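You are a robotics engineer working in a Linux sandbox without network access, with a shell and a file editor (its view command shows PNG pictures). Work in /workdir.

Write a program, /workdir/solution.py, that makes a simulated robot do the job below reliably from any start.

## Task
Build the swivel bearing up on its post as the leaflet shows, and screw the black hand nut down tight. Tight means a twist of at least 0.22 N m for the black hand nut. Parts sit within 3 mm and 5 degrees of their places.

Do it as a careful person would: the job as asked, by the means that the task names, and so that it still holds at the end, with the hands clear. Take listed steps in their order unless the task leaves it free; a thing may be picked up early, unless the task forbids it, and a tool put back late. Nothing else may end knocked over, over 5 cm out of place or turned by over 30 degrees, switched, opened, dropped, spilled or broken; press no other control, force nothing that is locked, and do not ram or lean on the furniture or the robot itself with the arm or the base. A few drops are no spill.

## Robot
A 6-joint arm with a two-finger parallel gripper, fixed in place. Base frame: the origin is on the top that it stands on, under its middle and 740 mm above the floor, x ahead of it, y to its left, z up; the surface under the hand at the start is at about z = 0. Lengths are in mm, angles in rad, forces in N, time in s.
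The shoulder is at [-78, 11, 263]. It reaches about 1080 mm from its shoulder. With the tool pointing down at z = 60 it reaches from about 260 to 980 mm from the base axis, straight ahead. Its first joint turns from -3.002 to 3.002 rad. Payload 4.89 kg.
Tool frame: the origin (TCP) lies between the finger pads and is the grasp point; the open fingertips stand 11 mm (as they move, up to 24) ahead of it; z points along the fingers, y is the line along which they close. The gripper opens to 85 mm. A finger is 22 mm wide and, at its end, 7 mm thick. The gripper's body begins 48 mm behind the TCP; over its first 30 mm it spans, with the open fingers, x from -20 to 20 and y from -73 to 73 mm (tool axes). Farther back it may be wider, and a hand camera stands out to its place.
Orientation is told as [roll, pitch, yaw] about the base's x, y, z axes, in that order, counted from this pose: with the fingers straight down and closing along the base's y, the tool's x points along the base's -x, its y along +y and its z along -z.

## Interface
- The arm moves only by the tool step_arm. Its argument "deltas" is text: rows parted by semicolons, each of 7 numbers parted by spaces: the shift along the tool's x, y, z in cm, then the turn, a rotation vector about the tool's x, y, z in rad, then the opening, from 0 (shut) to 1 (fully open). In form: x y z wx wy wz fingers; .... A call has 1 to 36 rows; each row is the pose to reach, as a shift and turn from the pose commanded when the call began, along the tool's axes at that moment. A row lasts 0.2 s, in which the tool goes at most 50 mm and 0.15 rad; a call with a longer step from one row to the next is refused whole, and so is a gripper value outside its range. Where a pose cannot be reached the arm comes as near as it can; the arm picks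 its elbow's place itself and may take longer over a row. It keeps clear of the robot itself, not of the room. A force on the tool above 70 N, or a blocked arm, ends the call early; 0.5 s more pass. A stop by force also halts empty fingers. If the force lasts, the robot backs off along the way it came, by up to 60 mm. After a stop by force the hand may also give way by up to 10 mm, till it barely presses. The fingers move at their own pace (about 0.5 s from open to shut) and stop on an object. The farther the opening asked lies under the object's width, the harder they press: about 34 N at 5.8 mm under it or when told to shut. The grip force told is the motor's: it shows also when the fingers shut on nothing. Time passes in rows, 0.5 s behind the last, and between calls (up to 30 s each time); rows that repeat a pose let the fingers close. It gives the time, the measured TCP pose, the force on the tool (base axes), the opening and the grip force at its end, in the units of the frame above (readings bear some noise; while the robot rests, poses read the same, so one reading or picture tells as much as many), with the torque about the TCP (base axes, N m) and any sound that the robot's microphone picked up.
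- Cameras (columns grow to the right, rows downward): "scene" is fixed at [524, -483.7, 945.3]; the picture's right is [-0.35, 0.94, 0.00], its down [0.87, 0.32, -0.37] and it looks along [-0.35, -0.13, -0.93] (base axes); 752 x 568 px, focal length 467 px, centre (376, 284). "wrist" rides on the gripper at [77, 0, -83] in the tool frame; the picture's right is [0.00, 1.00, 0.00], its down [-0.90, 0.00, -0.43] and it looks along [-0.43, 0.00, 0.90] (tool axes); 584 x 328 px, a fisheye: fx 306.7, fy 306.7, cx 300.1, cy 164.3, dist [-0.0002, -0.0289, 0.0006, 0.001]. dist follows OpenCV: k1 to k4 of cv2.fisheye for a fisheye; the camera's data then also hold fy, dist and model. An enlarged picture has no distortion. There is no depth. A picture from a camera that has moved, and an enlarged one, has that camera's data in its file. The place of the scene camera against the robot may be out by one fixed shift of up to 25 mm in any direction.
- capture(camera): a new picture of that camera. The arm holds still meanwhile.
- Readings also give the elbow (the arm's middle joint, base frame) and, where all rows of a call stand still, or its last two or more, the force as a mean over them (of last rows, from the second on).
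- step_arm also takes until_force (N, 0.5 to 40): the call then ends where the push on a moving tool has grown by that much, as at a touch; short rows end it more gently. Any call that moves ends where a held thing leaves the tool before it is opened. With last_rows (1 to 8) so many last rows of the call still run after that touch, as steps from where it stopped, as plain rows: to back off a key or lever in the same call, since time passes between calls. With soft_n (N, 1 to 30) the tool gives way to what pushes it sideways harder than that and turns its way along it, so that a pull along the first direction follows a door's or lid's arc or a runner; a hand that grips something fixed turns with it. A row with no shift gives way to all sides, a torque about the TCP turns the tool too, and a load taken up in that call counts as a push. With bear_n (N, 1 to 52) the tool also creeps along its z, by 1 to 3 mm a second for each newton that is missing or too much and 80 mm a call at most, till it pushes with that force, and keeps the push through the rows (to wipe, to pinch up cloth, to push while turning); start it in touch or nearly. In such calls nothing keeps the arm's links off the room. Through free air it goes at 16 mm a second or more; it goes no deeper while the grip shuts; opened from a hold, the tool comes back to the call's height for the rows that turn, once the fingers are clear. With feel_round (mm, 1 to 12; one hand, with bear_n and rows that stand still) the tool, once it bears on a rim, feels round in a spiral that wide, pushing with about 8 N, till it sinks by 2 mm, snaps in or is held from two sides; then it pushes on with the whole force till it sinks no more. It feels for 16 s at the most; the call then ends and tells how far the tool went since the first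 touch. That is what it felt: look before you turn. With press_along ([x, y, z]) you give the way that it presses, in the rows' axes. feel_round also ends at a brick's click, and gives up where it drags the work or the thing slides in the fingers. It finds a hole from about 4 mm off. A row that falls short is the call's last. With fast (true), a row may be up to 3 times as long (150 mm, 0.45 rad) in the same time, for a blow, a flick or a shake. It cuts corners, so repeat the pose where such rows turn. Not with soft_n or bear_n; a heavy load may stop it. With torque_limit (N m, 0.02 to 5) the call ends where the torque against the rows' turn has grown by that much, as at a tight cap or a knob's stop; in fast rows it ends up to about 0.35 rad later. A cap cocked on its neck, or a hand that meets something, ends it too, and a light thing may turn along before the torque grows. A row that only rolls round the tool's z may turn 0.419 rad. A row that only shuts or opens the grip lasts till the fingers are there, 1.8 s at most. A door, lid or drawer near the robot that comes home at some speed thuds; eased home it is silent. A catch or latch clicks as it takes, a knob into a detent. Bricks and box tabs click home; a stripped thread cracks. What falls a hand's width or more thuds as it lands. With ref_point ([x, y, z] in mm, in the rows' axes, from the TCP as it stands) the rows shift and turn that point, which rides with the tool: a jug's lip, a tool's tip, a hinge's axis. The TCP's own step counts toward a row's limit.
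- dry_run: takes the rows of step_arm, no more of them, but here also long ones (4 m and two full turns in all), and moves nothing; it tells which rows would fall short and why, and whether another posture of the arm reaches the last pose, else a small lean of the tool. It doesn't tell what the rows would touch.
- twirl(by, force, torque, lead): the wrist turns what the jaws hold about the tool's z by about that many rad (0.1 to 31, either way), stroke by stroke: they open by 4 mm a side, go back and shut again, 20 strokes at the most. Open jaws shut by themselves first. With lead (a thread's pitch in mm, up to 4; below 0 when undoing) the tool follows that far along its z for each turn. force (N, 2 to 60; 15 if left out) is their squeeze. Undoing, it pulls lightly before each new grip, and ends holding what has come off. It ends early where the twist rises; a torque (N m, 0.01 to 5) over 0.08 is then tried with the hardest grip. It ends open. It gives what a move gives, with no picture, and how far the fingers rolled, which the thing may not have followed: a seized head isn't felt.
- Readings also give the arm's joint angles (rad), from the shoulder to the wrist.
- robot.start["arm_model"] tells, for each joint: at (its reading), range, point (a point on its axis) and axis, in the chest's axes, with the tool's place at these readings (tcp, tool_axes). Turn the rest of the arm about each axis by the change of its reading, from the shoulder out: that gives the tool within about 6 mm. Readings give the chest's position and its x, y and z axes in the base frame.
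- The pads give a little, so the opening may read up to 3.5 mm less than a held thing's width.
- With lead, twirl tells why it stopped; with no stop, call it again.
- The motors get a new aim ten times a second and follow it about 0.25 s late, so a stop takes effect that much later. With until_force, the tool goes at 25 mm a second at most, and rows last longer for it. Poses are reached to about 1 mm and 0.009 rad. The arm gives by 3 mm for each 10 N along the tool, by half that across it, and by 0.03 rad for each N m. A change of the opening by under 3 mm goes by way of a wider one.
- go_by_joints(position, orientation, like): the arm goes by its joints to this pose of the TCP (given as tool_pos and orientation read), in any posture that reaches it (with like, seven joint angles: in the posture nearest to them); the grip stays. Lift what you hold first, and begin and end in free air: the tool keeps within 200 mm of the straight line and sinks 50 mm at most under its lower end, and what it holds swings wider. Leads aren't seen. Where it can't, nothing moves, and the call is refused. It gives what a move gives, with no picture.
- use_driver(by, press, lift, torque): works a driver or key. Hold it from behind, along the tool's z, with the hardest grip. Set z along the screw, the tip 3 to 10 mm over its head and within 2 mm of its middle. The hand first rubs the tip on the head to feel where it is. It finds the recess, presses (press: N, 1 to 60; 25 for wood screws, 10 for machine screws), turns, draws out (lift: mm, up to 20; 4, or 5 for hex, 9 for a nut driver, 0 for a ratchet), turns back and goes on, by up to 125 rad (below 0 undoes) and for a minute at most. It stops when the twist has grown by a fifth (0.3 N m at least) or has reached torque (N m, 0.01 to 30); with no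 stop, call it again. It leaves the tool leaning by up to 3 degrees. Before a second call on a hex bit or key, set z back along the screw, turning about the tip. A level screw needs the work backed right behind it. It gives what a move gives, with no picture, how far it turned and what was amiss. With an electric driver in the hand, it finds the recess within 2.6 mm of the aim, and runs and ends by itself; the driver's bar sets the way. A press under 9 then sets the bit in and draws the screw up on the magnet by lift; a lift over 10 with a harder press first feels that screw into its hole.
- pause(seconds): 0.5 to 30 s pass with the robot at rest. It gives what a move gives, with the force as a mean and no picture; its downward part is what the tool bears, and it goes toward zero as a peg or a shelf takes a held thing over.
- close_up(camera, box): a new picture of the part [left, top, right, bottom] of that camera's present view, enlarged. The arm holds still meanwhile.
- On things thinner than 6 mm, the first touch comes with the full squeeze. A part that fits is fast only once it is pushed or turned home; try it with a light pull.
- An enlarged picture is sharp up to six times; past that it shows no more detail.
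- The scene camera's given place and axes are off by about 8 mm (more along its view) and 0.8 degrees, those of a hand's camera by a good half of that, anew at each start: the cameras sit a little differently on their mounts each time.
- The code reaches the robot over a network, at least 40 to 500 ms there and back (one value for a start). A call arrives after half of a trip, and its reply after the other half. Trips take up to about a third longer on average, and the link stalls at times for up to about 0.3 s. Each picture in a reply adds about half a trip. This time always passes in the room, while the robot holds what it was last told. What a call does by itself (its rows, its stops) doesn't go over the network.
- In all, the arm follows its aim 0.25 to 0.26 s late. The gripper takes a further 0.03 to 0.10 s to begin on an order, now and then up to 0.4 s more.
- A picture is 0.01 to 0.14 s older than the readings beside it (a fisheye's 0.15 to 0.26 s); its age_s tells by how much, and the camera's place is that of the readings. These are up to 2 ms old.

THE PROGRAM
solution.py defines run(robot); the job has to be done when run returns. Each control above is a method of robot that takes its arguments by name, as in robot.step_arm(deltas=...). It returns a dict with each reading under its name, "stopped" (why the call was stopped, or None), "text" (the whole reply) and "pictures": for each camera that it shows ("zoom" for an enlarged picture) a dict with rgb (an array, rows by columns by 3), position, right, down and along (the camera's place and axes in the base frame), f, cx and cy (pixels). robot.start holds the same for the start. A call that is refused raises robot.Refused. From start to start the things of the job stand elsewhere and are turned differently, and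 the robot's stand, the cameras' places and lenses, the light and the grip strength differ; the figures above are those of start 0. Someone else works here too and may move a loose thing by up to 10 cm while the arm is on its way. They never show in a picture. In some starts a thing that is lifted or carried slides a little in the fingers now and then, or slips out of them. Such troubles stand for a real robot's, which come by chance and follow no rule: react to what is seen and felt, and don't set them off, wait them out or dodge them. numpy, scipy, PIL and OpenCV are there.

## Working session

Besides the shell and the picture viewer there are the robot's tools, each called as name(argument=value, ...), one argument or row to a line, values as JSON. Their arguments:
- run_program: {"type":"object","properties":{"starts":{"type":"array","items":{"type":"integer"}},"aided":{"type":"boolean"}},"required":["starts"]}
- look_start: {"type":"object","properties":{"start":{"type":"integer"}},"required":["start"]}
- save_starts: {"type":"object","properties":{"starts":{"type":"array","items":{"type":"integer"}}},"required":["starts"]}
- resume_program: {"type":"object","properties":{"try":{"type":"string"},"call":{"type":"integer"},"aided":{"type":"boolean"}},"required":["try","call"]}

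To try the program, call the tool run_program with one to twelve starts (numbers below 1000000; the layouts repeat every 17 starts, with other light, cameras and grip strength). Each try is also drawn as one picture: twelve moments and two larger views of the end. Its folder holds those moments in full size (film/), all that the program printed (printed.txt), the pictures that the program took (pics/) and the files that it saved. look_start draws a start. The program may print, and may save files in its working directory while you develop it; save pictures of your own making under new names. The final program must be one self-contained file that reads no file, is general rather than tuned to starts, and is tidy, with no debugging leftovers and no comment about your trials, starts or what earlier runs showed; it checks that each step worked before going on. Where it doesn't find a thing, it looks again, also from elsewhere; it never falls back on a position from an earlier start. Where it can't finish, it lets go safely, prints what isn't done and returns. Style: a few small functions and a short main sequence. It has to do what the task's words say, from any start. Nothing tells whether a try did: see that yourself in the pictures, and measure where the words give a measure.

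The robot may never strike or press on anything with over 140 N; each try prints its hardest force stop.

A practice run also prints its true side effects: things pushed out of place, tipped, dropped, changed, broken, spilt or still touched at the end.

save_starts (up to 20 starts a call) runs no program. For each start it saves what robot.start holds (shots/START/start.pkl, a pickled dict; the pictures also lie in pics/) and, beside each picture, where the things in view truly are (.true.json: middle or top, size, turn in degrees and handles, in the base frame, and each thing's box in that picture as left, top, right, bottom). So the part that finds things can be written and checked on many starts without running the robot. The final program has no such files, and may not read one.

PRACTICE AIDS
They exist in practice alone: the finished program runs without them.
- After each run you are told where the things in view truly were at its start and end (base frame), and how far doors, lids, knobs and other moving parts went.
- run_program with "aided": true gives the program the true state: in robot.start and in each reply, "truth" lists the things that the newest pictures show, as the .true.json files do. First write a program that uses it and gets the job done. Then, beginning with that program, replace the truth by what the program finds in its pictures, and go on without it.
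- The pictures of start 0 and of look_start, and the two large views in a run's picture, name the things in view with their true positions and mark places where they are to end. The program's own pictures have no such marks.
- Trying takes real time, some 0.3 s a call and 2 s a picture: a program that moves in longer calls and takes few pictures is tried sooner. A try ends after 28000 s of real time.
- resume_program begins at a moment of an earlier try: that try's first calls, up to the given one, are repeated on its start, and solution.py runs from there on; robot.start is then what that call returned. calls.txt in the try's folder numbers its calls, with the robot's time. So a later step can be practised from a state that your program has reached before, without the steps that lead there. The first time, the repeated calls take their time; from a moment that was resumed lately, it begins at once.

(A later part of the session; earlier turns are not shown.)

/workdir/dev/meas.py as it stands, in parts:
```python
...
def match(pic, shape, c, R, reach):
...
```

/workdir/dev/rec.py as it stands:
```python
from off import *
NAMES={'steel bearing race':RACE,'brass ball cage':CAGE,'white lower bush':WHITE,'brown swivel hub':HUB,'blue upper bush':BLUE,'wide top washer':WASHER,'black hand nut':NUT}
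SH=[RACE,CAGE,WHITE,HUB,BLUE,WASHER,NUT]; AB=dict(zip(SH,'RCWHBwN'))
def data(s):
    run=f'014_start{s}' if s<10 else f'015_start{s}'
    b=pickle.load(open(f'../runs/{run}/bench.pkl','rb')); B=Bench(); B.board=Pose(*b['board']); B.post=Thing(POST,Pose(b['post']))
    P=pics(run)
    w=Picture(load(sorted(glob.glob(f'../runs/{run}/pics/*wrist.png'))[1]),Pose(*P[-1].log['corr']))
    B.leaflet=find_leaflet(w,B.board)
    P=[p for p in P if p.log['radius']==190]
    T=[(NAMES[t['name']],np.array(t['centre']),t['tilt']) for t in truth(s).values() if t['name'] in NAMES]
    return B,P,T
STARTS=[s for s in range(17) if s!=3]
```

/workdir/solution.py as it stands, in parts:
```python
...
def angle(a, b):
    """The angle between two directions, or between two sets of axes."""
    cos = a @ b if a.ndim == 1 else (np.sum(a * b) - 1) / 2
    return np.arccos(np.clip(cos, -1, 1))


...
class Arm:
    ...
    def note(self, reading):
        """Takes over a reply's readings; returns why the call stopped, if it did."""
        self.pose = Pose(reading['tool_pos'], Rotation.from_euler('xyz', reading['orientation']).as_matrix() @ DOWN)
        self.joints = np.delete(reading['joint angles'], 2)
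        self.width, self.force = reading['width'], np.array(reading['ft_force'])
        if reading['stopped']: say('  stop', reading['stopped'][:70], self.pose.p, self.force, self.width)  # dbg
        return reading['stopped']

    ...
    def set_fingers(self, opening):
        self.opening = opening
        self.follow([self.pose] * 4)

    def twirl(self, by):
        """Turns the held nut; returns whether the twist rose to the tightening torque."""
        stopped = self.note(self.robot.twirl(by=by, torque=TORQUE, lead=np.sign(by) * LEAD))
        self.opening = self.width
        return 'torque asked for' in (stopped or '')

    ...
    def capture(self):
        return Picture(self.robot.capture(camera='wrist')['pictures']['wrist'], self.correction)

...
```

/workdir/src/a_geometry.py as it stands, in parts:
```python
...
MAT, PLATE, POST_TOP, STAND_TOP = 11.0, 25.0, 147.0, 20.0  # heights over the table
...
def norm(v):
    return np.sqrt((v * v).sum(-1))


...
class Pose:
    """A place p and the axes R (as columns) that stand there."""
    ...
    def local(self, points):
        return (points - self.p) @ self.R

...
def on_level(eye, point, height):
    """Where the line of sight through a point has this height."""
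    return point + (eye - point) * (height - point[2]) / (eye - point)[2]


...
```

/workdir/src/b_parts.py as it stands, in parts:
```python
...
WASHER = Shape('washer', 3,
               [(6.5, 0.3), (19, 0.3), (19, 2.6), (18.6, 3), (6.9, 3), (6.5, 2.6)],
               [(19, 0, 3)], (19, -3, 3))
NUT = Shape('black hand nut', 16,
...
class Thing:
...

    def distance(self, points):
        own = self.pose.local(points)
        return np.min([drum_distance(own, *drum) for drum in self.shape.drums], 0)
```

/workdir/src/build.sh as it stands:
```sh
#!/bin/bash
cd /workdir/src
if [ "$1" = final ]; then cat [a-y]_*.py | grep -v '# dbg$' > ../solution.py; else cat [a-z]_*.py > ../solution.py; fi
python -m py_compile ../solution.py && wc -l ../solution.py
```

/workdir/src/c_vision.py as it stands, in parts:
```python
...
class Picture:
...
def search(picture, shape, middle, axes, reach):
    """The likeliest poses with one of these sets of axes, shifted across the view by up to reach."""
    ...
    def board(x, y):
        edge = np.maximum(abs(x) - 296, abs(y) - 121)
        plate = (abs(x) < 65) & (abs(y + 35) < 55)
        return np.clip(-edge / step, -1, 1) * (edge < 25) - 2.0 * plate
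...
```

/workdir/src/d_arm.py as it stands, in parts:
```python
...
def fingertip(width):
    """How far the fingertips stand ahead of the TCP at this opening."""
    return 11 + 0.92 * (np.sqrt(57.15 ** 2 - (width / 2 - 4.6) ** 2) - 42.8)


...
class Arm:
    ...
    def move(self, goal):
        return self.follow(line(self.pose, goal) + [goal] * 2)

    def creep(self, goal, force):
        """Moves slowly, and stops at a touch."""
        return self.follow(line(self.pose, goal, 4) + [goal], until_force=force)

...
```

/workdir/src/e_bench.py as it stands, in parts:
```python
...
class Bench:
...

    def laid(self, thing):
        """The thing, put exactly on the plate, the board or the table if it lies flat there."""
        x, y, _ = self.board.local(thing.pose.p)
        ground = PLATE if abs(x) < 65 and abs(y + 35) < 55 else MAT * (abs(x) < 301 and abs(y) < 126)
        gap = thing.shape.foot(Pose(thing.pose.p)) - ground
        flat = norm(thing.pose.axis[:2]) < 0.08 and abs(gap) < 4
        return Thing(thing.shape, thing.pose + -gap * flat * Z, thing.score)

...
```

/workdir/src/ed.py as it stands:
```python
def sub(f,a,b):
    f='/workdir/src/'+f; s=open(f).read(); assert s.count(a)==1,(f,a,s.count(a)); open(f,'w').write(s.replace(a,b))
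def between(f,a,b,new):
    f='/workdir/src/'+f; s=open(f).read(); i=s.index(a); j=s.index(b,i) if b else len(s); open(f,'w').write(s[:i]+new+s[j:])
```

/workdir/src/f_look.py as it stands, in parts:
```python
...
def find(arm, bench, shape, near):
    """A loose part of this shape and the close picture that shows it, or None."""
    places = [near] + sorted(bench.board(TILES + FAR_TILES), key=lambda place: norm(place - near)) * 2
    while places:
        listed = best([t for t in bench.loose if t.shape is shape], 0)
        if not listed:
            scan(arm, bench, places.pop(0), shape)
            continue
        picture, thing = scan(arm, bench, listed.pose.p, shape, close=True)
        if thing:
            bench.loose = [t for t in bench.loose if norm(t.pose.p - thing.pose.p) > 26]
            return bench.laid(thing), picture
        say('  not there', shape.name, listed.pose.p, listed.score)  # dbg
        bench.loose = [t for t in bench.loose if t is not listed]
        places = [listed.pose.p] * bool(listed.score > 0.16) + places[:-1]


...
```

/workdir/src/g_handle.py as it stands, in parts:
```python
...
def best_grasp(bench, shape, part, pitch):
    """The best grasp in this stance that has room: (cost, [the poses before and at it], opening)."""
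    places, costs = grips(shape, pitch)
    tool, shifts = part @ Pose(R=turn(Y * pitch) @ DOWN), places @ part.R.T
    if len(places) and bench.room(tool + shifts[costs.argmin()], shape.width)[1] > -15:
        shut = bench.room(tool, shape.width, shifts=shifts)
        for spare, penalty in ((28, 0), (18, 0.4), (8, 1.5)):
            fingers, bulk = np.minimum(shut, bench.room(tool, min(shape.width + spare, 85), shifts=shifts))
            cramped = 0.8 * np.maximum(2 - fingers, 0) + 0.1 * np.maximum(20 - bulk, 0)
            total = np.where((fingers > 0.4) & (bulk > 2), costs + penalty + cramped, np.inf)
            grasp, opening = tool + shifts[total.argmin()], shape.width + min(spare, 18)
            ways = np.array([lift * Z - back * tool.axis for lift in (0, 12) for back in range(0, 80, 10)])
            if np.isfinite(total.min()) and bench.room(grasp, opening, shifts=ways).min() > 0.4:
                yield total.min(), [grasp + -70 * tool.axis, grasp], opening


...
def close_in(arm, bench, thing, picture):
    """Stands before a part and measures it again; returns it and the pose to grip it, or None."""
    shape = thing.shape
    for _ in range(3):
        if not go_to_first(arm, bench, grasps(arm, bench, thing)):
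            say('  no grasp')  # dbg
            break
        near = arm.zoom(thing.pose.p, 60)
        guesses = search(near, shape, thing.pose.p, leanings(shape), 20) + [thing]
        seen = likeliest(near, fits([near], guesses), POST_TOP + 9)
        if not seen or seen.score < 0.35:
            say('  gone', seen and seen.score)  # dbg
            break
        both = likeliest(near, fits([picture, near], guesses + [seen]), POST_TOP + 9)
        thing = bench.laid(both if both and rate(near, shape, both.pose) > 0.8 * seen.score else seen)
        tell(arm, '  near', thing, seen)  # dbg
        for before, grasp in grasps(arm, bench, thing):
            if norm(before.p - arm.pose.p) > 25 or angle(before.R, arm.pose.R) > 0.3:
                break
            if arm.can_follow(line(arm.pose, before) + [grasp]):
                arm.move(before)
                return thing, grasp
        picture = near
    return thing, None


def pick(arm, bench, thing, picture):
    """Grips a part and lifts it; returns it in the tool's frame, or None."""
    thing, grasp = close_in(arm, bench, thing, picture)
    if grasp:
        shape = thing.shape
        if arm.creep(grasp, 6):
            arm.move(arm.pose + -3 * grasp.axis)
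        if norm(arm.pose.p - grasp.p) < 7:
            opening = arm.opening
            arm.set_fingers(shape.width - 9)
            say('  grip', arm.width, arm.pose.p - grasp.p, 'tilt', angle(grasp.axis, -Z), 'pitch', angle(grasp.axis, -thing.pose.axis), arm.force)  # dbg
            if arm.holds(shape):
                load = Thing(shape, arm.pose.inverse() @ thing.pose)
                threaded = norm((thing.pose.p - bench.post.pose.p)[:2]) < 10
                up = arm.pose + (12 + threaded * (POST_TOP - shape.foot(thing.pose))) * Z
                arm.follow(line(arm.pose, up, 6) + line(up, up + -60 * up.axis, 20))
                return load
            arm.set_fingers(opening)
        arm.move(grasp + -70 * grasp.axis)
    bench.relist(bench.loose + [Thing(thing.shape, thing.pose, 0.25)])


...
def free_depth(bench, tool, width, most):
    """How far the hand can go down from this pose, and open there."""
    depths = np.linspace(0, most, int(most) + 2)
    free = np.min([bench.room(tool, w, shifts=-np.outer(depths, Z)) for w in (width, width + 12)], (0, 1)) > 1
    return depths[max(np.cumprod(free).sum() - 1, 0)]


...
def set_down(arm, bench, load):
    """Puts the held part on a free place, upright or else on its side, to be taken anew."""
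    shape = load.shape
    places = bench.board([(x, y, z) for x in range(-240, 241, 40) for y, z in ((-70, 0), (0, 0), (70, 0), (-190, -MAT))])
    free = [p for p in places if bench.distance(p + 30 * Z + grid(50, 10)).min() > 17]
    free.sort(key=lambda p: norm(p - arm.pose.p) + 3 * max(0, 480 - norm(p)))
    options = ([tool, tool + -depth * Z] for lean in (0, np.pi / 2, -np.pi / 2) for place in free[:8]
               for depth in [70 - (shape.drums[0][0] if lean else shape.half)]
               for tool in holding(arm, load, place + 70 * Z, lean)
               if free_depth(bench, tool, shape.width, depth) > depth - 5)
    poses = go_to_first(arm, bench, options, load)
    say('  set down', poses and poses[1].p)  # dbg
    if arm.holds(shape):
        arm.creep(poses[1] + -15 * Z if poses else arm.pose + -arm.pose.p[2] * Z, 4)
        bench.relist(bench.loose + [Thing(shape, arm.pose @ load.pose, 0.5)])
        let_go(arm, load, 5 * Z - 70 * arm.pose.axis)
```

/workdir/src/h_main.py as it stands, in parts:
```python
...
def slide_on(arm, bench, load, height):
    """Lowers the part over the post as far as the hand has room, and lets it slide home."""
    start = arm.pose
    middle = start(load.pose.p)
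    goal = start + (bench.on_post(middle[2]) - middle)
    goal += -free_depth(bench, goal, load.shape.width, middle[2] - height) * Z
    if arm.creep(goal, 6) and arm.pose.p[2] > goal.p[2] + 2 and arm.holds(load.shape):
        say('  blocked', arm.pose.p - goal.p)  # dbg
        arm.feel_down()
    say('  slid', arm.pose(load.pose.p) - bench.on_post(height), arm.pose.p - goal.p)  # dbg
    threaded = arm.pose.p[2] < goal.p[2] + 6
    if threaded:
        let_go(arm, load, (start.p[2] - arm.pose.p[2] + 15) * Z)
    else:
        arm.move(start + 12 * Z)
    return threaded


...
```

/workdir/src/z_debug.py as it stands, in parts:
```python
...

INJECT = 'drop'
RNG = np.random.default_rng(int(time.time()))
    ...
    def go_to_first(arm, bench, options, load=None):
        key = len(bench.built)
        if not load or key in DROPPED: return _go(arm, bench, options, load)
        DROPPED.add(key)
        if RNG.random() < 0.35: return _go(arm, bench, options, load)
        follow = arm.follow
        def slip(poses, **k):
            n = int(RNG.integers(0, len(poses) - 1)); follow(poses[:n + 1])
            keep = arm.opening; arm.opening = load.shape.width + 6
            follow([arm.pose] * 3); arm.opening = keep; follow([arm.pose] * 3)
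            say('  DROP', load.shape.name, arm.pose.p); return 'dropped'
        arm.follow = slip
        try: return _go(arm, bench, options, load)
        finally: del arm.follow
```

```bash
cd /workdir/runs; for r in 47 48 49 50; do echo == $r; grep -E "DROP|gone|no grasp|not there|set down|blocked|not seen|post None|stop " 027_start$r/notes.txt | grep -v -E "as much as|sank" | cut -c1-90 | head -12; done; f(){ grep -v -E "dry|as much as" $1/notes.txt | awk -v a=$2 -v b=$3 '$1>=a && $1<=b' | cut -c1-140; echo; }; f 027_start48 41 46
```

```text
== 47
13   DROP steel race [531.9 -90.7 147.5]
20   DROP brass ball cage [457.6 -188.3 175.5]
21   on post None
22   on post None
23   on post None
30   DROP steel race [526.9 -104.4 219.8]
40   DROP white lower bush [467.4 -164.2 200.6]
47   DROP blue upper bush [468.5 -159.0 207.1]
55   DROP washer [465.5 -160.4 185.8]
58   on post None
59   gone None
60   no grasp
== 48
13   DROP steel race [470.7 -259.9 188.3]
16   on post None
22   blocked [-0.4 -0.2 4.3]
25   DROP steel race [600.0 -279.6 156.2]
33   DROP white lower bush [465.9 -260.0 199.4]
40   DROP blue upper bush [613.6 -389.3 142.9]
47   DROP washer [467.5 -260.4 185.5]
48   on post None
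49   on post None
50   on post None
52   no grasp
53   no grasp
== 49
13   DROP steel race [636.7 -241.6 164.1]
19   DROP brass ball cage [375.7 -245.9 154.7]
23   blocked [-0.6 -0.4 48.8]
28   stop stopped in row 1: the held thing left the tool; the commanded pose is  [638.0 -2
31   DROP steel race [582.8 -219.0 143.3]
38   DROP white lower bush [472.1 -154.4 196.5]
43   blocked [0.0 -0.1 26.1]
50   DROP blue upper bush [469.9 -158.3 202.5]
58   DROP washer [467.3 -156.4 188.5]
59   on post None
60   on post None
61   on post None
== 50
13   DROP steel race [494.8 -315.6 153.7]
16   blocked [-1.4 0.9 51.7]
19   DROP brass ball cage [469.1 -227.2 167.7]
20   on post None
21   on post None
22   on post None
52   on post None
53   on post None
54   on post None
42 blue upper bush 0.71 [612.8 -391.0 23.0] lean 0 err [-1.2 1.0 0.0] true lean 0
43   near 0.76 [612.6 -391.3 23.0] lean 0 err [-1.4 0.7 0.0] true lean 0 vs 0.83 [0.07 0.17 -0.33] 0.2
43   grip 41.30 [1.4 0.6 -0.2] tilt 0.00 pitch 0.00 [0.20 -0.30 -0.40]
44   hand 0.64 [470.5 -260.8 180.1] lean 0 err [-0.51 0.17 0.09] true lean 0 vs 1.00 [-0.32 0.09 0.11] 0.1
44   slid [-0.2 -0.2 1.3] [-0.2 -0.2 -1.7]
45   on post 0.86 [-0.08 0.05 -0.38] 0.07
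46 washer 0.76 [690.7 -341.6 12.5] lean 1 err [0.7 3.4 -9.5] true lean 0
```

```bash
cd /workdir/src && python - <<'E'
from ed import *
sub('b_parts.py',"(19, -3, 3))","(19, -1.5, 3))")
between('e_bench.py',"    def laid(","    def distance(",'''    def ground(self, point):
        """The height of what a part lies on at this place."""
        x, y, _ = self.board.local(point)
        if np.hypot(x + 220, y - 50) < 12:
            return STAND_TOP
        return PLATE if abs(x) < 65 and abs(y + 35) < 55 else MAT * (abs(x) < 301 and abs(y) < 126)

    def laid(self, thing, eye):
        """The thing, moved along the line of sight until it rests exactly, if it lies flat."""
        rise = self.ground(thing.pose.p) + thing.shape.half - thing.pose.p[2]
        if norm(thing.pose.axis[:2]) > 0.08 or abs(rise) > 0.025 * norm(eye - thing.pose.p):
            return thing
        return Thing(thing.shape, Pose(on_level(eye, thing.pose.p, thing.pose.p[2] + rise), thing.pose.R), thing.score)

''')
sub('f_look.py',"bench.laid(thing), picture","bench.laid(thing, picture.camera.p), picture")
sub('g_handle.py',"> 0.8 * seen.score else seen)","> 0.8 * seen.score else seen, near.camera.p)")
sub('g_handle.py',"""        if arm.creep(grasp, 6):
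            arm.move(arm.pose + -3 * grasp.axis)
""","""        arm.move(arm.pose + -3 * grasp.axis if arm.creep(grasp, 6) else grasp)
""")
sub('z_debug.py',"RNG.random() < 0.35","RNG.random() < (0.5 if key < 3 else 0.0)")
E
./build.sh; cd ../dev; python - <<'E'
from rec import *
B,P,T=data(2)
for z,xy in ((1.5,(500,60)),(12.5,(600,-150))):
    for r in best_grasp(B,WASHER,Pose([*xy,z]),0.0): print(round(r[0],2),r[1][1].p[2]-fingertip(38)-z+1.5,r[2])
t=Thing(WASHER,Pose([*B.board([-220,50,0])[:2],21.5]))
for r in best_grasp(B,WASHER,t.pose,0.0): print(round(r[0],2),r[1][1].p[2]-fingertip(38),r[2])
E
```

```text
1249 ../solution.py
3.08 0.75 56
3.48 0.75 56
4.58 0.75 46
3.08 0.75 56
3.48 0.75 56
4.58 0.75 46
0.06 17.75 56
0.46 17.75 56
1.56 17.75 46
```

run_program(
  starts=[52,53,55,56],
  aided=true,
)

```text
start 52: the program ran to its end; ended at 1342 s after 335 calls; force stops 0; side effects: sw hub on the floor; picture: runs/028_start52/film.png
truly, at the start (base frame, mm): steel bearing race middle [779.0, -195.0, 12.0], turned 68.0 degrees; brass ball cage middle [362.0, -385.0, 16.0], turned -4.0 degrees; steel bearing race middle [443.0, -380.0, 15.0], turned -119.0 degrees; white lower bush middle [334.0, -316.0, 21.0], turned -115.0 degrees; brown swivel hub middle [584.0, -205.0, 39.0], turned 19.0 degrees; blue upper bush middle [620.0, -349.0, 23.0], turned -142.0 degrees; wide top washer middle [690.0, -345.0, 22.0], turned 0.0 degrees; black hand nut middle [256.0, -406.0, 19.0], turned -120.0 degrees; swivel leaflet middle [552.0, -550.0, 133.0], turned -180.0 degrees; swivel post middle [470.0, -260.0, 79.0], turned -180.0 degrees; swivel job board middle [470.0, -295.0, 13.0], turned -180.0 degrees
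truly, at the end (base frame, mm): steel bearing race middle [470.0, -260.0, 62.0], turned 48.0 degrees; brass ball cage middle [470.0, -261.0, 54.0], turned 25.0 degrees; steel bearing race middle [470.0, -260.0, 45.0], turned -104.0 degrees; white lower bush middle [470.0, -260.0, 76.0], turned -92.0 degrees; blue upper bush middle [620.0, -349.0, 23.0], turned -142.0 degrees; wide top washer middle [690.0, -345.0, 22.0], turned 0.0 degrees; black hand nut middle [256.0, -406.0, 19.0], turned -120.0 degrees; swivel post middle [470.0, -260.0, 79.0], turned 180.0 degrees; swivel leaflet middle [552.0, -550.0, 133.0], turned -180.0 degrees; swivel job board middle [470.0, -295.0, 13.0], turned 180.0 degrees
Stopped: the brown hub was not found. Not done: brown hub, blue upper bush, washer, black hand nut
cpu 781 calls 335 pics 81 t 1341.8

start 53: the program ran to its end; ended at 1654 s after 424 calls; force stops 0; side effects: none; picture: runs/028_start53/film.png
truly, at the start (base frame, mm): steel bearing race middle [429.0, -237.0, 15.0], turned 57.0 degrees; brass ball cage middle [230.0, -246.0, 16.0], turned -82.0 degrees; steel bearing race middle [739.0, -273.0, 14.0], turned 12.0 degrees; white lower bush middle [312.0, -216.0, 21.0], turned 19.0 degrees; brown swivel hub middle [652.0, 12.0, 28.0], turned 72.0 degrees; blue upper bush middle [545.0, -200.0, 23.0], turned -177.0 degrees; wide top washer middle [690.0, -195.0, 22.0], turned 0.0 degrees; black hand nut middle [364.0, -6.0, 14.0], turned -140.0 degrees; swivel post middle [470.0, -110.0, 79.0], turned -180.0 degrees; swivel job board middle [470.0, -145.0, 13.0], turned -180.0 degrees
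truly, at the end (base frame, mm): steel bearing race middle [470.0, -109.0, 62.0], turned 79.0 degrees; brass ball cage middle [470.0, -109.0, 53.0], turned -24.0 degrees; steel bearing race middle [470.0, -110.0, 45.0], turned 19.0 degrees; white lower bush middle [470.0, -110.0, 76.0], turned 65.0 degrees; brown swivel hub middle [470.0, -110.0, 98.0], turned 120.0 degrees; blue upper bush middle [470.0, -110.0, 122.0], turned -62.0 degrees; wide top washer middle [470.0, -110.0, 135.0], turned -2.0 degrees; black hand nut middle [470.0, -110.0, 145.0], turned -159.0 degrees; swivel post middle [470.0, -110.0, 79.0], turned 180.0 degrees; swivel job board middle [470.0, -145.0, 13.0], turned -180.0 degrees; swivel leaflet middle [439.0, -428.0, 133.0], turned 178.0 degrees
The bearing is built and the nut is tight.
cpu 805 calls 424 pics 75 t 1653.8

start 55: the program ran to its end; ended at 1356 s after 400 calls; force stops 0; side effects: none; picture: runs/028_start55/film.png
truly, at the start (base frame, mm): steel bearing race middle [681.0, -57.0, 11.0], turned -167.0 degrees; brass ball cage middle [209.0, -291.0, 16.0], turned -87.0 degrees; steel bearing race middle [773.0, -132.0, 14.0], turned 138.0 degrees; white lower bush middle [390.0, -53.0, 16.0], turned 136.0 degrees; brown swivel hub middle [820.0, -290.0, 21.0], turned 90.0 degrees; blue upper bush middle [529.0, -285.0, 23.0], turned 99.0 degrees; wide top washer middle [690.0, -245.0, 22.0], turned 0.0 degrees; black hand nut middle [275.0, -202.0, 19.0], turned -10.0 degrees; swivel post middle [470.0, -160.0, 79.0], turned 180.0 degrees; swivel job board middle [470.0, -195.0, 13.0], turned 180.0 degrees
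truly, at the end (base frame, mm): steel bearing race middle [470.0, -160.0, 62.0], turned 163.0 degrees; brass ball cage middle [470.0, -160.0, 53.0], turned -29.0 degrees; steel bearing race middle [470.0, -160.0, 45.0], turned -133.0 degrees; white lower bush middle [470.0, -160.0, 76.0], turned 141.0 degrees; brown swivel hub middle [469.0, -160.0, 98.0], turned 171.0 degrees; blue upper bush middle [470.0, -160.0, 122.0], turned -157.0 degrees; wide top washer middle [470.0, -159.0, 135.0], turned -53.0 degrees; black hand nut middle [470.0, -160.0, 145.0], turned 129.0 degrees; swivel post middle [470.0, -160.0, 79.0], turned -180.0 degrees; swivel job board middle [470.0, -195.0, 13.0], turned 180.0 degrees; swivel leaflet middle [516.0, -472.0, 133.0], turned -178.0 degrees
The bearing is built and the nut is tight.
cpu 655 calls 400 pics 76 t 1356.0

start 56: the program ran to its end; ended at 1423 s after 355 calls; force stops 0; side effects: sw hub on the floor; picture: runs/028_start56/film.png
truly, at the start (base frame, mm): steel bearing race middle [665.0, -172.0, 15.0], turned -75.0 degrees; brass ball cage middle [205.0, -162.0, 16.0], turned 86.0 degrees; steel bearing race middle [494.0, -233.0, 15.0], turned -31.0 degrees; white lower bush middle [185.0, -89.0, 10.0], turned -169.0 degrees; brown swivel hub middle [376.0, -93.0, 33.0], turned -152.0 degrees; blue upper bush middle [93.0, -332.0, 23.0], turned -118.0 degrees; wide top washer middle [590.0, -295.0, 22.0], turned 0.0 degrees; black hand nut middle [384.0, -375.0, 17.0], turned -112.0 degrees; swivel leaflet middle [445.0, -524.0, 133.0], turned -179.0 degrees; swivel post middle [370.0, -210.0, 79.0], turned -180.0 degrees; swivel job board middle [370.0, -245.0, 13.0], turned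 -180.0 degrees
truly, at the end (base frame, mm): steel bearing race middle [370.0, -210.0, 45.0], turned -103.0 degrees; brass ball cage middle [370.0, -210.0, 54.0], turned 90.0 degrees; steel bearing race middle [370.0, -210.0, 62.0], turned -41.0 degrees; white lower bush middle [370.0, -210.0, 76.0], turned -158.0 degrees; blue upper bush middle [93.0, -332.0, 23.0], turned -118.0 degrees; wide top washer middle [590.0, -295.0, 22.0], turned 0.0 degrees; black hand nut middle [384.0, -375.0, 17.0], turned -112.0 degrees; swivel post middle [370.0, -210.0, 79.0], turned 180.0 degrees; swivel job board middle [370.0, -245.0, 13.0], turned -180.0 degrees
Stopped: the brown hub was not found. Not done: brown hub, blue upper bush, washer, black hand nut
cpu 851 calls 355 pics 80 t 1422.5
```

```bash
cd /workdir/runs; for r in 52 53 55 56; do echo == $r; grep -E "DROP|gone|no grasp|not there|set down|blocked|not seen|stop |^[0-9]+ [a-z]" 028_start$r/notes.txt | grep -v -E "as much as|sank|torque asked|POST" | sed -E 's/ err \[[^]]*\]//; s/true lean/T/; s/\.[0-9]( |\])/\1/g' | cut -c1-70 | tr '\n' '|' | tr -s ' '; echo; done
```

```text
== 52
12 steel race 0.66 [779 -195 11] lean 20 T 20|13 DROP steel race [797 -198 99]|14 steel race 0.59 [443 -381 15] lean 1 T 0|16 stop stopped in row 3: the held thing left the tool; the commande|19 steel race 0.68 [469 -259 132] lean 27 T 27|23 brass ball cage 0.72 [363 -386 15] lean 1 T 0|25 blocked [-1 -0 35]|33 steel race 0.64 [793 -199 8] lean 14 T 13|34 DROP steel race [800 -201 98]|36 steel race 0.63 [798 -200 4] lean 0 T 0|38 blocked [-0 -0 50]|40 white lower bush 0.64 [333 -317 21] lean 1 T 0|41 DROP white lower bush [470 -263 197]|43 not there brown hub [585 -203 44] 0.22|45 brown hub 0.61 [584 -208 39] lean 1 T 0|46 DROP brown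 hub [498 -251 218]|76 not there brown hub [133 -214 31] 0.10|
== 53
12 steel race 0.61 [428 -236 15] lean 1 T 0|13 DROP steel race [430 -235 105]|14 steel race 0.71 [739 -272 11] lean 27 T 27|16 blocked [1 1 51]|18 brass ball cage 0.73 [230 -244 15] lean 2 T 0|23 steel race 0.63 [428 -234 15] lean 1 T 0|24 DROP steel race [429 -234 104]|26 steel race 0.64 [429 -232 15] lean 1 T 0|28 blocked [0 -0 36]|30 white lower bush 0.70 [311 -214 21] lean 0 T 0|31 DROP white lower bush [447 -137 181]|36 white lower bush 0.65 [385 -223 21] lean 0 T 0|40 brown hub 0.64 [650 12 28] lean 1 T 0|41 DROP brown hub [524 -89 201]|43 brown hub 0.35 [673 -51 42] lean 88 T 90|45 blocked [1 -0 15]|47 blue upper bush 0.67 [544 -198 23] lean 0 T 0|48 DROP blue upper bush [544 -199 186]|50 blue upper bush 0.61 [520 -233 23] lean 180 T 180|51 set down None|52 blue upper bush 0.73 [527 -243 23] lean 180 T 180|53 set down None|54 blue upper bush 0.70 [544 -279 17] lean 156 T 156|55 set down [620 -219 32]|56 blue upper bush 0.33 [621 -217 28] lean 66 T 66|60 washer 0.75 [689 -193 21] lean 1 T 0|61 DROP washer [690 -193 111]|63 washer 0.75 [690 -193 21] lean 1 T 0|67 black hand nut 0.70 [364 -6 16] lean 22 T 21|69 DROP black hand nut [471 -108 192]|72 black hand nut 0.72 [469 -108 152] lean 1 T 0|
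== 55
12 steel race 0.60 [772 -131 12] lean 26 T 26|13 DROP steel race [470 -163 185]|16 steel race 0.72 [468 -157 129] lean 27 T 27|20 brass ball cage 0.71 [209 -289 15] lean 1 T 0|21 DROP brass ball cage [469 -158 189]|23 steel race 0.60 [681 -59 4] lean 20 T 18|24 DROP steel race [470 -158 186]|26 white lower bush 0.57 [389 -54 8] lean 141 T 19|28 DROP white lower bush [454 -125 219]|34 white lower bush 0.64 [302 5 10] lean 0 T 0|36 blocked [-1 0 15]|38 brown hub 0.44 [819 -289 20] lean 90 T 90|39 DROP brown hub [779 -289 219]|41 brown hub 0.52 [905 -290 22] lean 90 T 90|43 blocked [1 0 15]|45 blue upper bush 0.67 [528 -284 23] lean 0 T 0|46 DROP blue upper bush [484 -192 189]|51 blue upper bush 0.65 [488 -229 23] lean 0 T 0|53 blocked [1 -0 17]|55 washer 0.76 [688 -244 21] lean 1 T 0|56 DROP washer [529 -194 178]|58 washer 0.75 [579 -181 12] lean 2 T 180|62 black hand nut 0.62 [274 -201 19] lean 1 T 0|63 DROP black hand nut [467 -160 194]|70 black hand nut 0.48 [408 -165 42] lean 88 T 93|72 set down [636 -179 30]|73 black hand nut 0.83 [627 -193 19] lean 0 T 0|
== 56
12 steel race 0.57 [493 -233 15] lean 0 T 0|13 DROP steel race [493 -233 106]|14 steel race 0.64 [663 -172 15] lean 2 T 0|16 blocked [-1 -1 51]|18 brass ball cage 0.75 [203 -162 15] lean 0 T 0|19 stop stopped in row 8: the held thing left the tool; the commande|24 brass ball cage 0.72 [241 -177 15] lean 1 T 0|25 stop stopped in row 6: the held thing left the tool; the commande|27 brass ball cage 0.69 [240 -177 15] lean 1 T 0|30 blocked [-1 -0 53]|33 steel race 0.65 [492 -233 15] lean 0 T 0|34 DROP steel race [490 -234 105]|36 steel race 0.63 [488 -234 15] lean 1 T 0|37 stop stopped in row 6: the held thing left the tool; the commande|39 steel race 0.65 [487 -233 15] lean 1 T 0|41 blocked [-1 1 48]|44 white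 lower bush 0.66 [184 -89 10] lean 1 T 0|45 DROP white lower bush [372 -207 203]|47 brown hub 0.39 [368 -101 23] lean 13 T 16|48 DROP brown hub [374 -157 214]|
```

```bash
cd /workdir/runs; python - <<'E'
import glob,re,numpy as np
n=0
for f in sorted(glob.glob('0[12][4-8]_*/notes.txt')):
    L=open(f).read().split('\n'); part=''; prev=''
    for l in L:
        m=re.match(r'\d+ ([a-z][a-z ]+) 0\.',l)
        if m: part=m.group(1)
        if ' hand 0' in l:
            v=re.search(r'vs 1.00 \[(.*)\] (\S+)',l); d=np.array(v.group(1).split(),float); n+=1
            if np.linalg.norm(d)>3 or float(v.group(2))>6: print(f[:11],part,l[:3],d,v.group(2),'| after',prev[3:18])
        if 'left the tool' in l: print(f[:11],part,'LEFT',l[:3],l[20:28],l[l.index('['):])
        if 'dry' not in l and 'inject' not in l: prev=l
print(n)
E
grep -E "^(14|15|16|17|18|19|20|21) " 028_start52/notes.txt | grep -v dry | cut -c1-140
```

```text
024_start37 steel race 15  [ 3.1 -0.3  1.5] 18.0 | after   slid [0.6 0.3
024_start37 steel race 16  [-1.   0.1 -3. ] 4.2 | after   hand 0.64 [46
024_start39 brown hub 31  [-6.5 -4.1 -4.2] 12.2 | after   grip 44.00 [-
026_start44 brass ball cage LEFT 17   row 11: [419.3 -210.0 190.6] [-0.90 -0.20 0.60] 39.60
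026_start46 steel race 23  [ 0.27  0.52 -0.72] 11.4 | after   slid [1.1 1.8
027_start49 steel race LEFT 28   row 1:  [638.0 -241.9 105.0] [-0.50 -0.60 0.40] 40.70
028_start52 steel race LEFT 16   row 3:  [471.5 -260.0 179.0] [0.60 0.60 -0.30] 42.90
028_start52 brass ball cage 25  [2.2 0.7 2.1] 0.4 | after   grip 46.80 [-
028_start56 brass ball cage LEFT 19   row 8:  [366.8 -207.5 192.9] [-0.60 0.30 0.30] 39.30
028_start56 brass ball cage LEFT 25   row 6:  [247.1 -174.8 101.4] [-0.50 0.10 -0.20] 39.00
028_start56 brass ball cage 29  [ 1.5 -2.1  3.7] 22.6 | after   grip 47.20 [0
028_start56 brass ball cage 31  [ 1.1 -0.  -1.3] 8.4 | after   slid [1.7 -0.
028_start56 steel race LEFT 37   row 6:  [489.3 -233.4 106.8] [1.3 -0.1 -0.1] 41.10
028_start56 steel race 42  [-0.35  0.5   0.11] 10.8 | after   slid [-0.4 0.
144
14 steel race 0.59 [443.3 -381.6 15.0] lean 1 err [0.3 -1.6 0.0] true lean 0
15   near 0.69 [442.6 -381.4 15.0] lean 1 err [-0.4 -1.4 0.0] true lean 0 vs 0.78 [0.7 0.1 -1.5] 0.8
15   grip 48.40 [0.23 -0.53 -0.14] tilt 0.00 pitch 0.01 [0.5 -1.2 0.3]
16   hand 0.76 [469.5 -261.8 169.2] lean 0 err [-0.53 -0.82 -0.77] true lean 1 vs 1.00 [-0.4 1.2 0.5] 0.4
16   stop stopped in row 3: the held thing left the tool; the commanded pose is  [471.5 -260.0 179.0] [0.60 0.60 -0.30] 42.90
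16   stop stopped in row 8: the force on the tool changed by as much as was aske [471.7 -261.3 156.7] [1.1 -3.0 -0.3] 41.00
16   slid [1.7 -1.2 92.6] [1.6 -1.1 53.6]
17   on post 0.74 [-1.0 1.8 84.9] 28.07
18   on post 0.68 [-0.9 1.8 87.4] 27.42
19   on post None
19 steel race 0.68 [469.1 -259.1 132.4] lean 27 err [1.1 -0.1 1.4] true lean 27
20   near 0.67 [468.2 -259.6 130.9] lean 28 err [0.24 -0.57 -0.12] true lean 27 vs 0.75 [-0.06 0.03 -0.41] 0.2
20   grip 48.50 [-0.15 0.85 0.30] tilt 0.29 pitch 0.20 [1.9 2.5 0.8]
21   hand 0.66 [470.2 -262.1 169.1] lean 1 err [0.2 -1.1 -0.9] true lean 1 vs 1.00 [-0.09 0.30 -0.10] 1.3
21   slid [-0.5 0.4 41.1] [-0.48 0.36 0.07]
```

```bash
cd /workdir/src && python - <<'E'
from ed import *
sub('g_handle.py',"0.8 * np.maximum(2 - fingers, 0)","0.8 * np.maximum(1.2 - fingers, 0)")
sub('h_main.py',"if arm.creep(goal, 6) and","if arm.creep(goal, 9) and")
sub('g_handle.py',"for lean in (0, np.pi / 2, -np.pi / 2) for place","for lean in (0, 1.57, -1.57, 1.9, -1.9) for place")
sub('g_handle.py',"""        arm.creep(poses[1] + -15 * Z if poses else arm.pose + -arm.pose.p[2] * Z, 4)
""","""        arm.creep(poses[1] + -15 * Z if poses else arm.pose + -free_depth(bench, arm.pose, shape.width, 300) * Z, 4)
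""")
sub('z_debug.py',"INJECT = 'drop'","INJECT = None")
E
./build.sh final; cd ..; grep -n twirl runs/024_start42/calls.txt; cat >> solution.py <<'E'


def run(robot):
    robot.start['pictures']=robot.capture(camera='wrist')['pictures']
    arm=Arm(robot); arm.set_fingers(28); p0=arm.pose
    for k in (0.004,0.008,0.012,0.016,0.02,0.03,0.04,0.05):
        r=robot.step_arm(deltas=';'.join(['0 0 0 0 0 %f 0.33'%(0.004 if k<0.021 else 0.01)]*3)); arm.note(r)
        t=[t for t in robot.close_up(camera='wrist',box=[200,100,400,300])['truth'] if 'nut' in t['name']] if k in (0.004,0.05) else ''
        print('%.3f'%angle(arm.pose.R,p0.R), r['wrist_torque'][2], t and t[0].get('turn', t[0]))
E
```

```text
1156 ../solution.py
216:216 557.7 s twirl
217:217 625.3 s twirl
```

resume_program(
  try="024_start42",
  call=217,
  aided=true,
)

```text
start 42: the program ran to its end; ended at 632 s after 12 calls; force stops 0; side effects: sw nut is still touched; picture: runs/029_start42/film.png
truly, at the start (base frame, mm): steel bearing race middle [551.0, 23.0, 4.0], turned 120.0 degrees; brass ball cage middle [326.0, -103.0, 16.0], turned -22.0 degrees; steel bearing race middle [755.0, -194.0, 15.0], turned -112.0 degrees; white lower bush middle [489.0, -62.0, 18.0], turned 103.0 degrees; brown swivel hub middle [523.0, -271.0, 39.0], turned -69.0 degrees; blue upper bush middle [402.0, -310.0, 23.0], turned 143.0 degrees; wide top washer middle [690.0, -245.0, 22.0], turned 0.0 degrees; black hand nut middle [278.0, -259.0, 19.0], turned -61.0 degrees; swivel post middle [470.0, -160.0, 79.0], turned 180.0 degrees
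truly, at the end (base frame, mm): steel bearing race middle [470.0, -160.0, 62.0], turned 98.0 degrees; brass ball cage middle [471.0, -160.0, 53.0], turned -13.0 degrees; steel bearing race middle [471.0, -160.0, 45.0], turned -124.0 degrees; brown swivel hub middle [471.0, -160.0, 98.0], turned -67.0 degrees; blue upper bush middle [470.0, -160.0, 122.0], turned 160.0 degrees; wide top washer middle [471.0, -160.0, 135.0], turned -4.0 degrees; black hand nut middle [470.0, -160.0, 145.0], turned -24.0 degrees; swivel post middle [470.0, -160.0, 79.0], turned 180.0 degrees; swivel job board middle [470.0, -195.0, 13.0], turned 180.0 degrees; swivel leaflet middle [406.0, -483.0, 133.0], turned -180.0 degrees
0.002 0.36 {'name': 'black hand nut', 'centre': [470.0, -160.0, 145.0], 'size': [40.0, 40.0, 16.0], 'yaw': -23.0, 'tilt': 0, 'foot_top_z': [137.0, 153.0]}
0.005 -0.09 
0.007 -0.02 
0.011 0.39 
0.013 0.23 
0.019 0.1 
0.026 0.25 
0.035 0.64 {'name': 'black hand nut', 'centre': [470.0, -160.0, 145.0], 'size': [40.0, 40.0, 16.0], 'yaw': -24.0, 'tilt': 0, 'foot_top_z': [137.0, 153.0]}
```

```bash
cd /workdir/src; ./build.sh final; cd ..; cat >> solution.py <<'E'


def run(robot):
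    robot.start['pictures']=robot.capture(camera='wrist')['pictures']
    arm=Arm(robot); arm.set_fingers(34); p0=arm.pose
    for k in range(22):
        r=robot.step_arm(deltas=';'.join(['0 0 0 0 0 %f 0.4'%(0 if k==0 else -0.012)]*3)); arm.note(r)
        T=[r['wrist_torque'][2]]+[robot.pause(seconds=0.5)['wrist_torque'][2] for _ in range(3)]
        t=[t for t in robot.close_up(camera='wrist',box=[200,100,400,300])['truth'] if 'nut' in t['name']] if k%3==0 else ''
        print('%.3f'%angle(arm.pose.R,p0.R), T, r['grasp_force'], t and t[0]['yaw'])
E
```

```text
1156 ../solution.py
```

resume_program(
  try="024_start42",
  call=217,
  aided=true,
)

```text
start 42: the program ran to its end; ended at 727 s after 98 calls; force stops 0; side effects: sw nut is still touched; picture: runs/030_start42/film.png
truly, at the start (base frame, mm): steel bearing race middle [551.0, 23.0, 4.0], turned 120.0 degrees; brass ball cage middle [326.0, -103.0, 16.0], turned -22.0 degrees; steel bearing race middle [755.0, -194.0, 15.0], turned -112.0 degrees; white lower bush middle [489.0, -62.0, 18.0], turned 103.0 degrees; brown swivel hub middle [523.0, -271.0, 39.0], turned -69.0 degrees; blue upper bush middle [402.0, -310.0, 23.0], turned 143.0 degrees; wide top washer middle [690.0, -245.0, 22.0], turned 0.0 degrees; black hand nut middle [278.0, -259.0, 19.0], turned -61.0 degrees; swivel post middle [470.0, -160.0, 79.0], turned 180.0 degrees
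truly, at the end (base frame, mm): steel bearing race middle [470.0, -160.0, 62.0], turned 99.0 degrees; brass ball cage middle [470.0, -160.0, 53.0], turned -11.0 degrees; steel bearing race middle [470.0, -160.0, 45.0], turned -123.0 degrees; brown swivel hub middle [471.0, -160.0, 98.0], turned -65.0 degrees; blue upper bush middle [470.0, -160.0, 122.0], turned 162.0 degrees; wide top washer middle [471.0, -160.0, 135.0], turned -1.0 degrees; black hand nut middle [470.0, -160.0, 145.0], turned -11.0 degrees; swivel post middle [470.0, -160.0, 79.0], turned -179.0 degrees; swivel job board middle [470.0, -195.0, 13.0], turned -180.0 degrees; swivel leaflet middle [406.0, -483.0, 133.0], turned -180.0 degrees
0.000 [0.12, -0.11, -0.15, 0.1] 20.3 -23.0
0.002 [-0.29, 0.0, -0.26, -0.03] 20.4 
0.011 [-0.36, -0.35, -0.29, -0.02] 20.5 
0.029 [-0.31, -0.38, -0.26, -0.01] 20.3 -22.0
0.036 [-0.09, -0.16, -0.27, -0.27] 19.9 
0.047 [-0.27, -0.06, -0.27, -0.35] 20.6 
0.059 [-0.32, -0.18, -0.03, -0.06] 20.4 -20.0
0.073 [-0.35, -0.31, -0.04, -0.16] 20.2 
0.087 [-0.36, -0.33, -0.11, -0.29] 19.8 
0.094 [-0.34, -0.13, -0.06, -0.05] 20.5 -19.0
0.108 [-0.18, -0.07, -0.34, -0.24] 20.3 
0.124 [-0.21, -0.26, -0.07, -0.18] 20.5 
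0.134 [-0.34, -0.26, -0.08, -0.22] 20.5 -17.0
0.143 [-0.23, -0.1, -0.3, -0.2] 20.8 
0.153 [-0.36, -0.24, -0.19, -0.12] 20.3 
0.167 [-0.33, -0.29, -0.13, -0.07] 21.3 -15.0
0.181 [-0.24, -0.22, -0.22, -0.09] 21.1 
0.195 [-0.35, -0.16, -0.26, -0.14] 21.2 
0.202 [-0.17, -0.27, -0.2, -0.01] 21.4 -13.0
0.218 [-0.28, -0.26, -0.06, -0.07] 20.4 
0.232 [-0.26, -0.03, -0.25, -0.04] 20.6 
0.244 [-0.32, -0.28, -0.26, -0.06] 20.8 -11.0
```

```bash
cd /workdir/src; ./build.sh final; cd ..; cat >> solution.py <<'E'


def run(robot):
    robot.start['pictures']=robot.capture(camera='wrist')['pictures']
    arm=Arm(robot); arm.set_fingers(28); p0=arm.pose
    for step in [-0.12]*9+[0.12]*19:
        r=robot.step_arm(deltas=';'.join(['0 0 %f 0 0 %f 0.33'%(step/6.283*0.175,step)]*2)); arm.note(r)
        T=np.array([r['wrist_torque'][2]]+[robot.pause(seconds=0.5)['wrist_torque'][2] for _ in range(7)])
        t=[t for t in robot.close_up(camera='wrist',box=[200,100,400,300])['truth'] if 'nut' in t['name']]
        print('%.2f'%-Rotation.from_matrix(arm.pose.R@p0.R.T).as_rotvec()[2], 'mean %.2f min %.2f max %.2f'%(T.mean(),T.min(),T.max()), t and t[0]['yaw'], [l for l in r['text'].split('\n') if 'heard' in l] or '')
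        if T.mean()>0.9: break
E
```

```text
1156 ../solution.py
```

resume_program(
  try="024_start42",
  call=217,
  aided=true,
)

```text
start 42: the program ran to its end; ended at 879 s after 254 calls; force stops 0; side effects: sw nut is still touched; picture: runs/031_start42/film.png
truly, at the start (base frame, mm): steel bearing race middle [551.0, 23.0, 4.0], turned 120.0 degrees; brass ball cage middle [326.0, -103.0, 16.0], turned -22.0 degrees; steel bearing race middle [755.0, -194.0, 15.0], turned -112.0 degrees; white lower bush middle [489.0, -62.0, 18.0], turned 103.0 degrees; brown swivel hub middle [523.0, -271.0, 39.0], turned -69.0 degrees; blue upper bush middle [402.0, -310.0, 23.0], turned 143.0 degrees; wide top washer middle [690.0, -245.0, 22.0], turned 0.0 degrees; black hand nut middle [278.0, -259.0, 19.0], turned -61.0 degrees; swivel post middle [470.0, -160.0, 79.0], turned 180.0 degrees
truly, at the end (base frame, mm): steel bearing race middle [470.0, -161.0, 62.0], turned 96.0 degrees; brass ball cage middle [470.0, -160.0, 53.0], turned -15.0 degrees; steel bearing race middle [470.0, -160.0, 45.0], turned -126.0 degrees; brown swivel hub middle [471.0, -161.0, 98.0], turned -69.0 degrees; blue upper bush middle [470.0, -161.0, 122.0], turned 157.0 degrees; wide top washer middle [471.0, -161.0, 135.0], turned -6.0 degrees; black hand nut middle [470.0, -160.0, 145.0], turned -54.0 degrees; swivel post middle [470.0, -160.0, 79.0], turned 179.0 degrees; swivel job board middle [470.0, -195.0, 13.0], turned 180.0 degrees; swivel leaflet middle [406.0, -483.0, 133.0], turned -180.0 degrees
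-0.10 mean -0.16 min -0.40 max 0.13 -17.0 
-0.23 mean -0.17 min -0.32 max 0.18 -9.0 
-0.35 mean -0.10 min -0.18 max 0.01 -3.0 
-0.48 mean -0.08 min -0.17 max -0.02 4.0 
-0.59 mean -0.07 min -0.12 max -0.01 11.0 
-0.71 mean -0.04 min -0.08 max 0.00 18.0 
-0.83 mean -0.01 min -0.03 max 0.01 25.0 
-0.96 mean -0.01 min -0.06 max 0.01 32.0 
-1.08 mean -0.01 min -0.04 max 0.02 39.0 
-0.96 mean 0.01 min -0.01 max 0.04 32.0 
-0.84 mean 0.02 min 0.01 max 0.04 25.0 
-0.72 mean 0.03 min 0.00 max 0.06 18.0 
-0.60 mean 0.07 min 0.04 max 0.10 12.0 
-0.49 mean 0.10 min 0.06 max 0.18 5.0 
-0.36 mean 0.10 min 0.02 max 0.21 -2.0 
-0.25 mean 0.09 min -0.12 max 0.39 -9.0 
-0.13 mean 0.11 min -0.18 max 0.48 -16.0 
-0.01 mean 0.18 min -0.12 max 0.39 -22.0 
0.10 mean 0.19 min -0.09 max 0.65 -28.0 
0.22 mean 0.43 min -0.01 max 0.85 -35.0 
0.33 mean 0.43 min 0.02 max 0.86 -41.0 
0.45 mean 0.44 min 0.02 max 0.81 -47.0 
0.58 mean 0.40 min 0.21 max 0.70 -52.0 
0.70 mean 0.34 min 0.14 max 0.67 -52.0 
0.83 mean 0.21 min 0.04 max 0.32 -53.0 
0.95 mean 0.03 min -0.28 max 0.24 -53.0 
1.06 mean 0.46 min 0.33 max 0.74 -53.0 
1.18 mean 0.41 min 0.27 max 0.67 -54.0
```

```bash
cd /workdir/src; ./build.sh final; cd ..; cat >> solution.py <<'E'


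def run(robot):
    robot.start['pictures']=robot.capture(camera='wrist')['pictures']
    arm=Arm(robot)
    for tq in (0.45,0.6,0.75,0.9,1.2):
        r=robot.twirl(by=20,torque=tq,lead=1.75); arm.note(r)
        t=[t for t in robot.close_up(camera='wrist',box=[200,100,400,300])['truth'] if 'nut' in t['name']]
        print(tq, r['stopped'], r.get('fingers rolled'), r.get('strokes'), t and t[0]['yaw'], arm.pose.p, [l for l in r['text'].split('\n') if 'heard' in l or 'allow' in l or 'twist' in l])
E
```

```text
1156 ../solution.py
```

resume_program(
  try="024_start42",
  call=216,
  aided=true,
)

```text
start 42: the program ran to its end; ended at 742 s after 11 calls; force stops 0; side effects: none; picture: runs/032_start42/film.png
truly, at the start (base frame, mm): steel bearing race middle [551.0, 23.0, 4.0], turned 120.0 degrees; brass ball cage middle [326.0, -103.0, 16.0], turned -22.0 degrees; steel bearing race middle [755.0, -194.0, 15.0], turned -112.0 degrees; white lower bush middle [489.0, -62.0, 18.0], turned 103.0 degrees; brown swivel hub middle [523.0, -271.0, 39.0], turned -69.0 degrees; blue upper bush middle [402.0, -310.0, 23.0], turned 143.0 degrees; wide top washer middle [690.0, -245.0, 22.0], turned 0.0 degrees; black hand nut middle [278.0, -259.0, 19.0], turned -61.0 degrees; swivel post middle [470.0, -160.0, 79.0], turned 180.0 degrees
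truly, at the end (base frame, mm): steel bearing race middle [470.0, -160.0, 62.0], turned 94.0 degrees; brass ball cage middle [470.0, -160.0, 53.0], turned -17.0 degrees; steel bearing race middle [470.0, -160.0, 45.0], turned -128.0 degrees; brown swivel hub middle [470.0, -160.0, 98.0], turned -71.0 degrees; blue upper bush middle [470.0, -160.0, 122.0], turned 156.0 degrees; wide top washer middle [470.0, -160.0, 135.0], turned -8.0 degrees; black hand nut middle [470.0, -160.0, 145.0], turned -49.0 degrees; swivel post middle [470.0, -160.0, 79.0], turned 176.0 degrees; swivel job board middle [470.0, -195.0, 13.0], turned 180.0 degrees; swivel leaflet middle [406.0, -483.0, 133.0], turned -180.0 degrees
0.45 the twist at the wrist rose to the torque asked for 13.945 7 -32.0 [ 469.7 -160.2  160.2] ['stopped: the twist at the wrist rose to the torque asked for']
0.6 the twist at the wrist rose to the torque asked for 0.017 2 -36.0 [ 469.9 -160.3  160.5] ['stopped: the twist at the wrist rose to the torque asked for']
0.75 the twist at the wrist rose to the torque asked for 0.105 2 -47.0 [ 470.  -160.5  160.7] ['stopped: the twist at the wrist rose to the torque asked for']
0.9 the twist at the wrist rose to the torque asked for 4.346 6 -49.0 [ 469.  -158.9  161.3] ['stopped: the twist at the wrist rose to the torque asked for']
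1.2 it turns too hard, or the strokes slip, at about 0.96 N m 6.44 6 -49.0 [ 470.  -159.8  162.4] []
```

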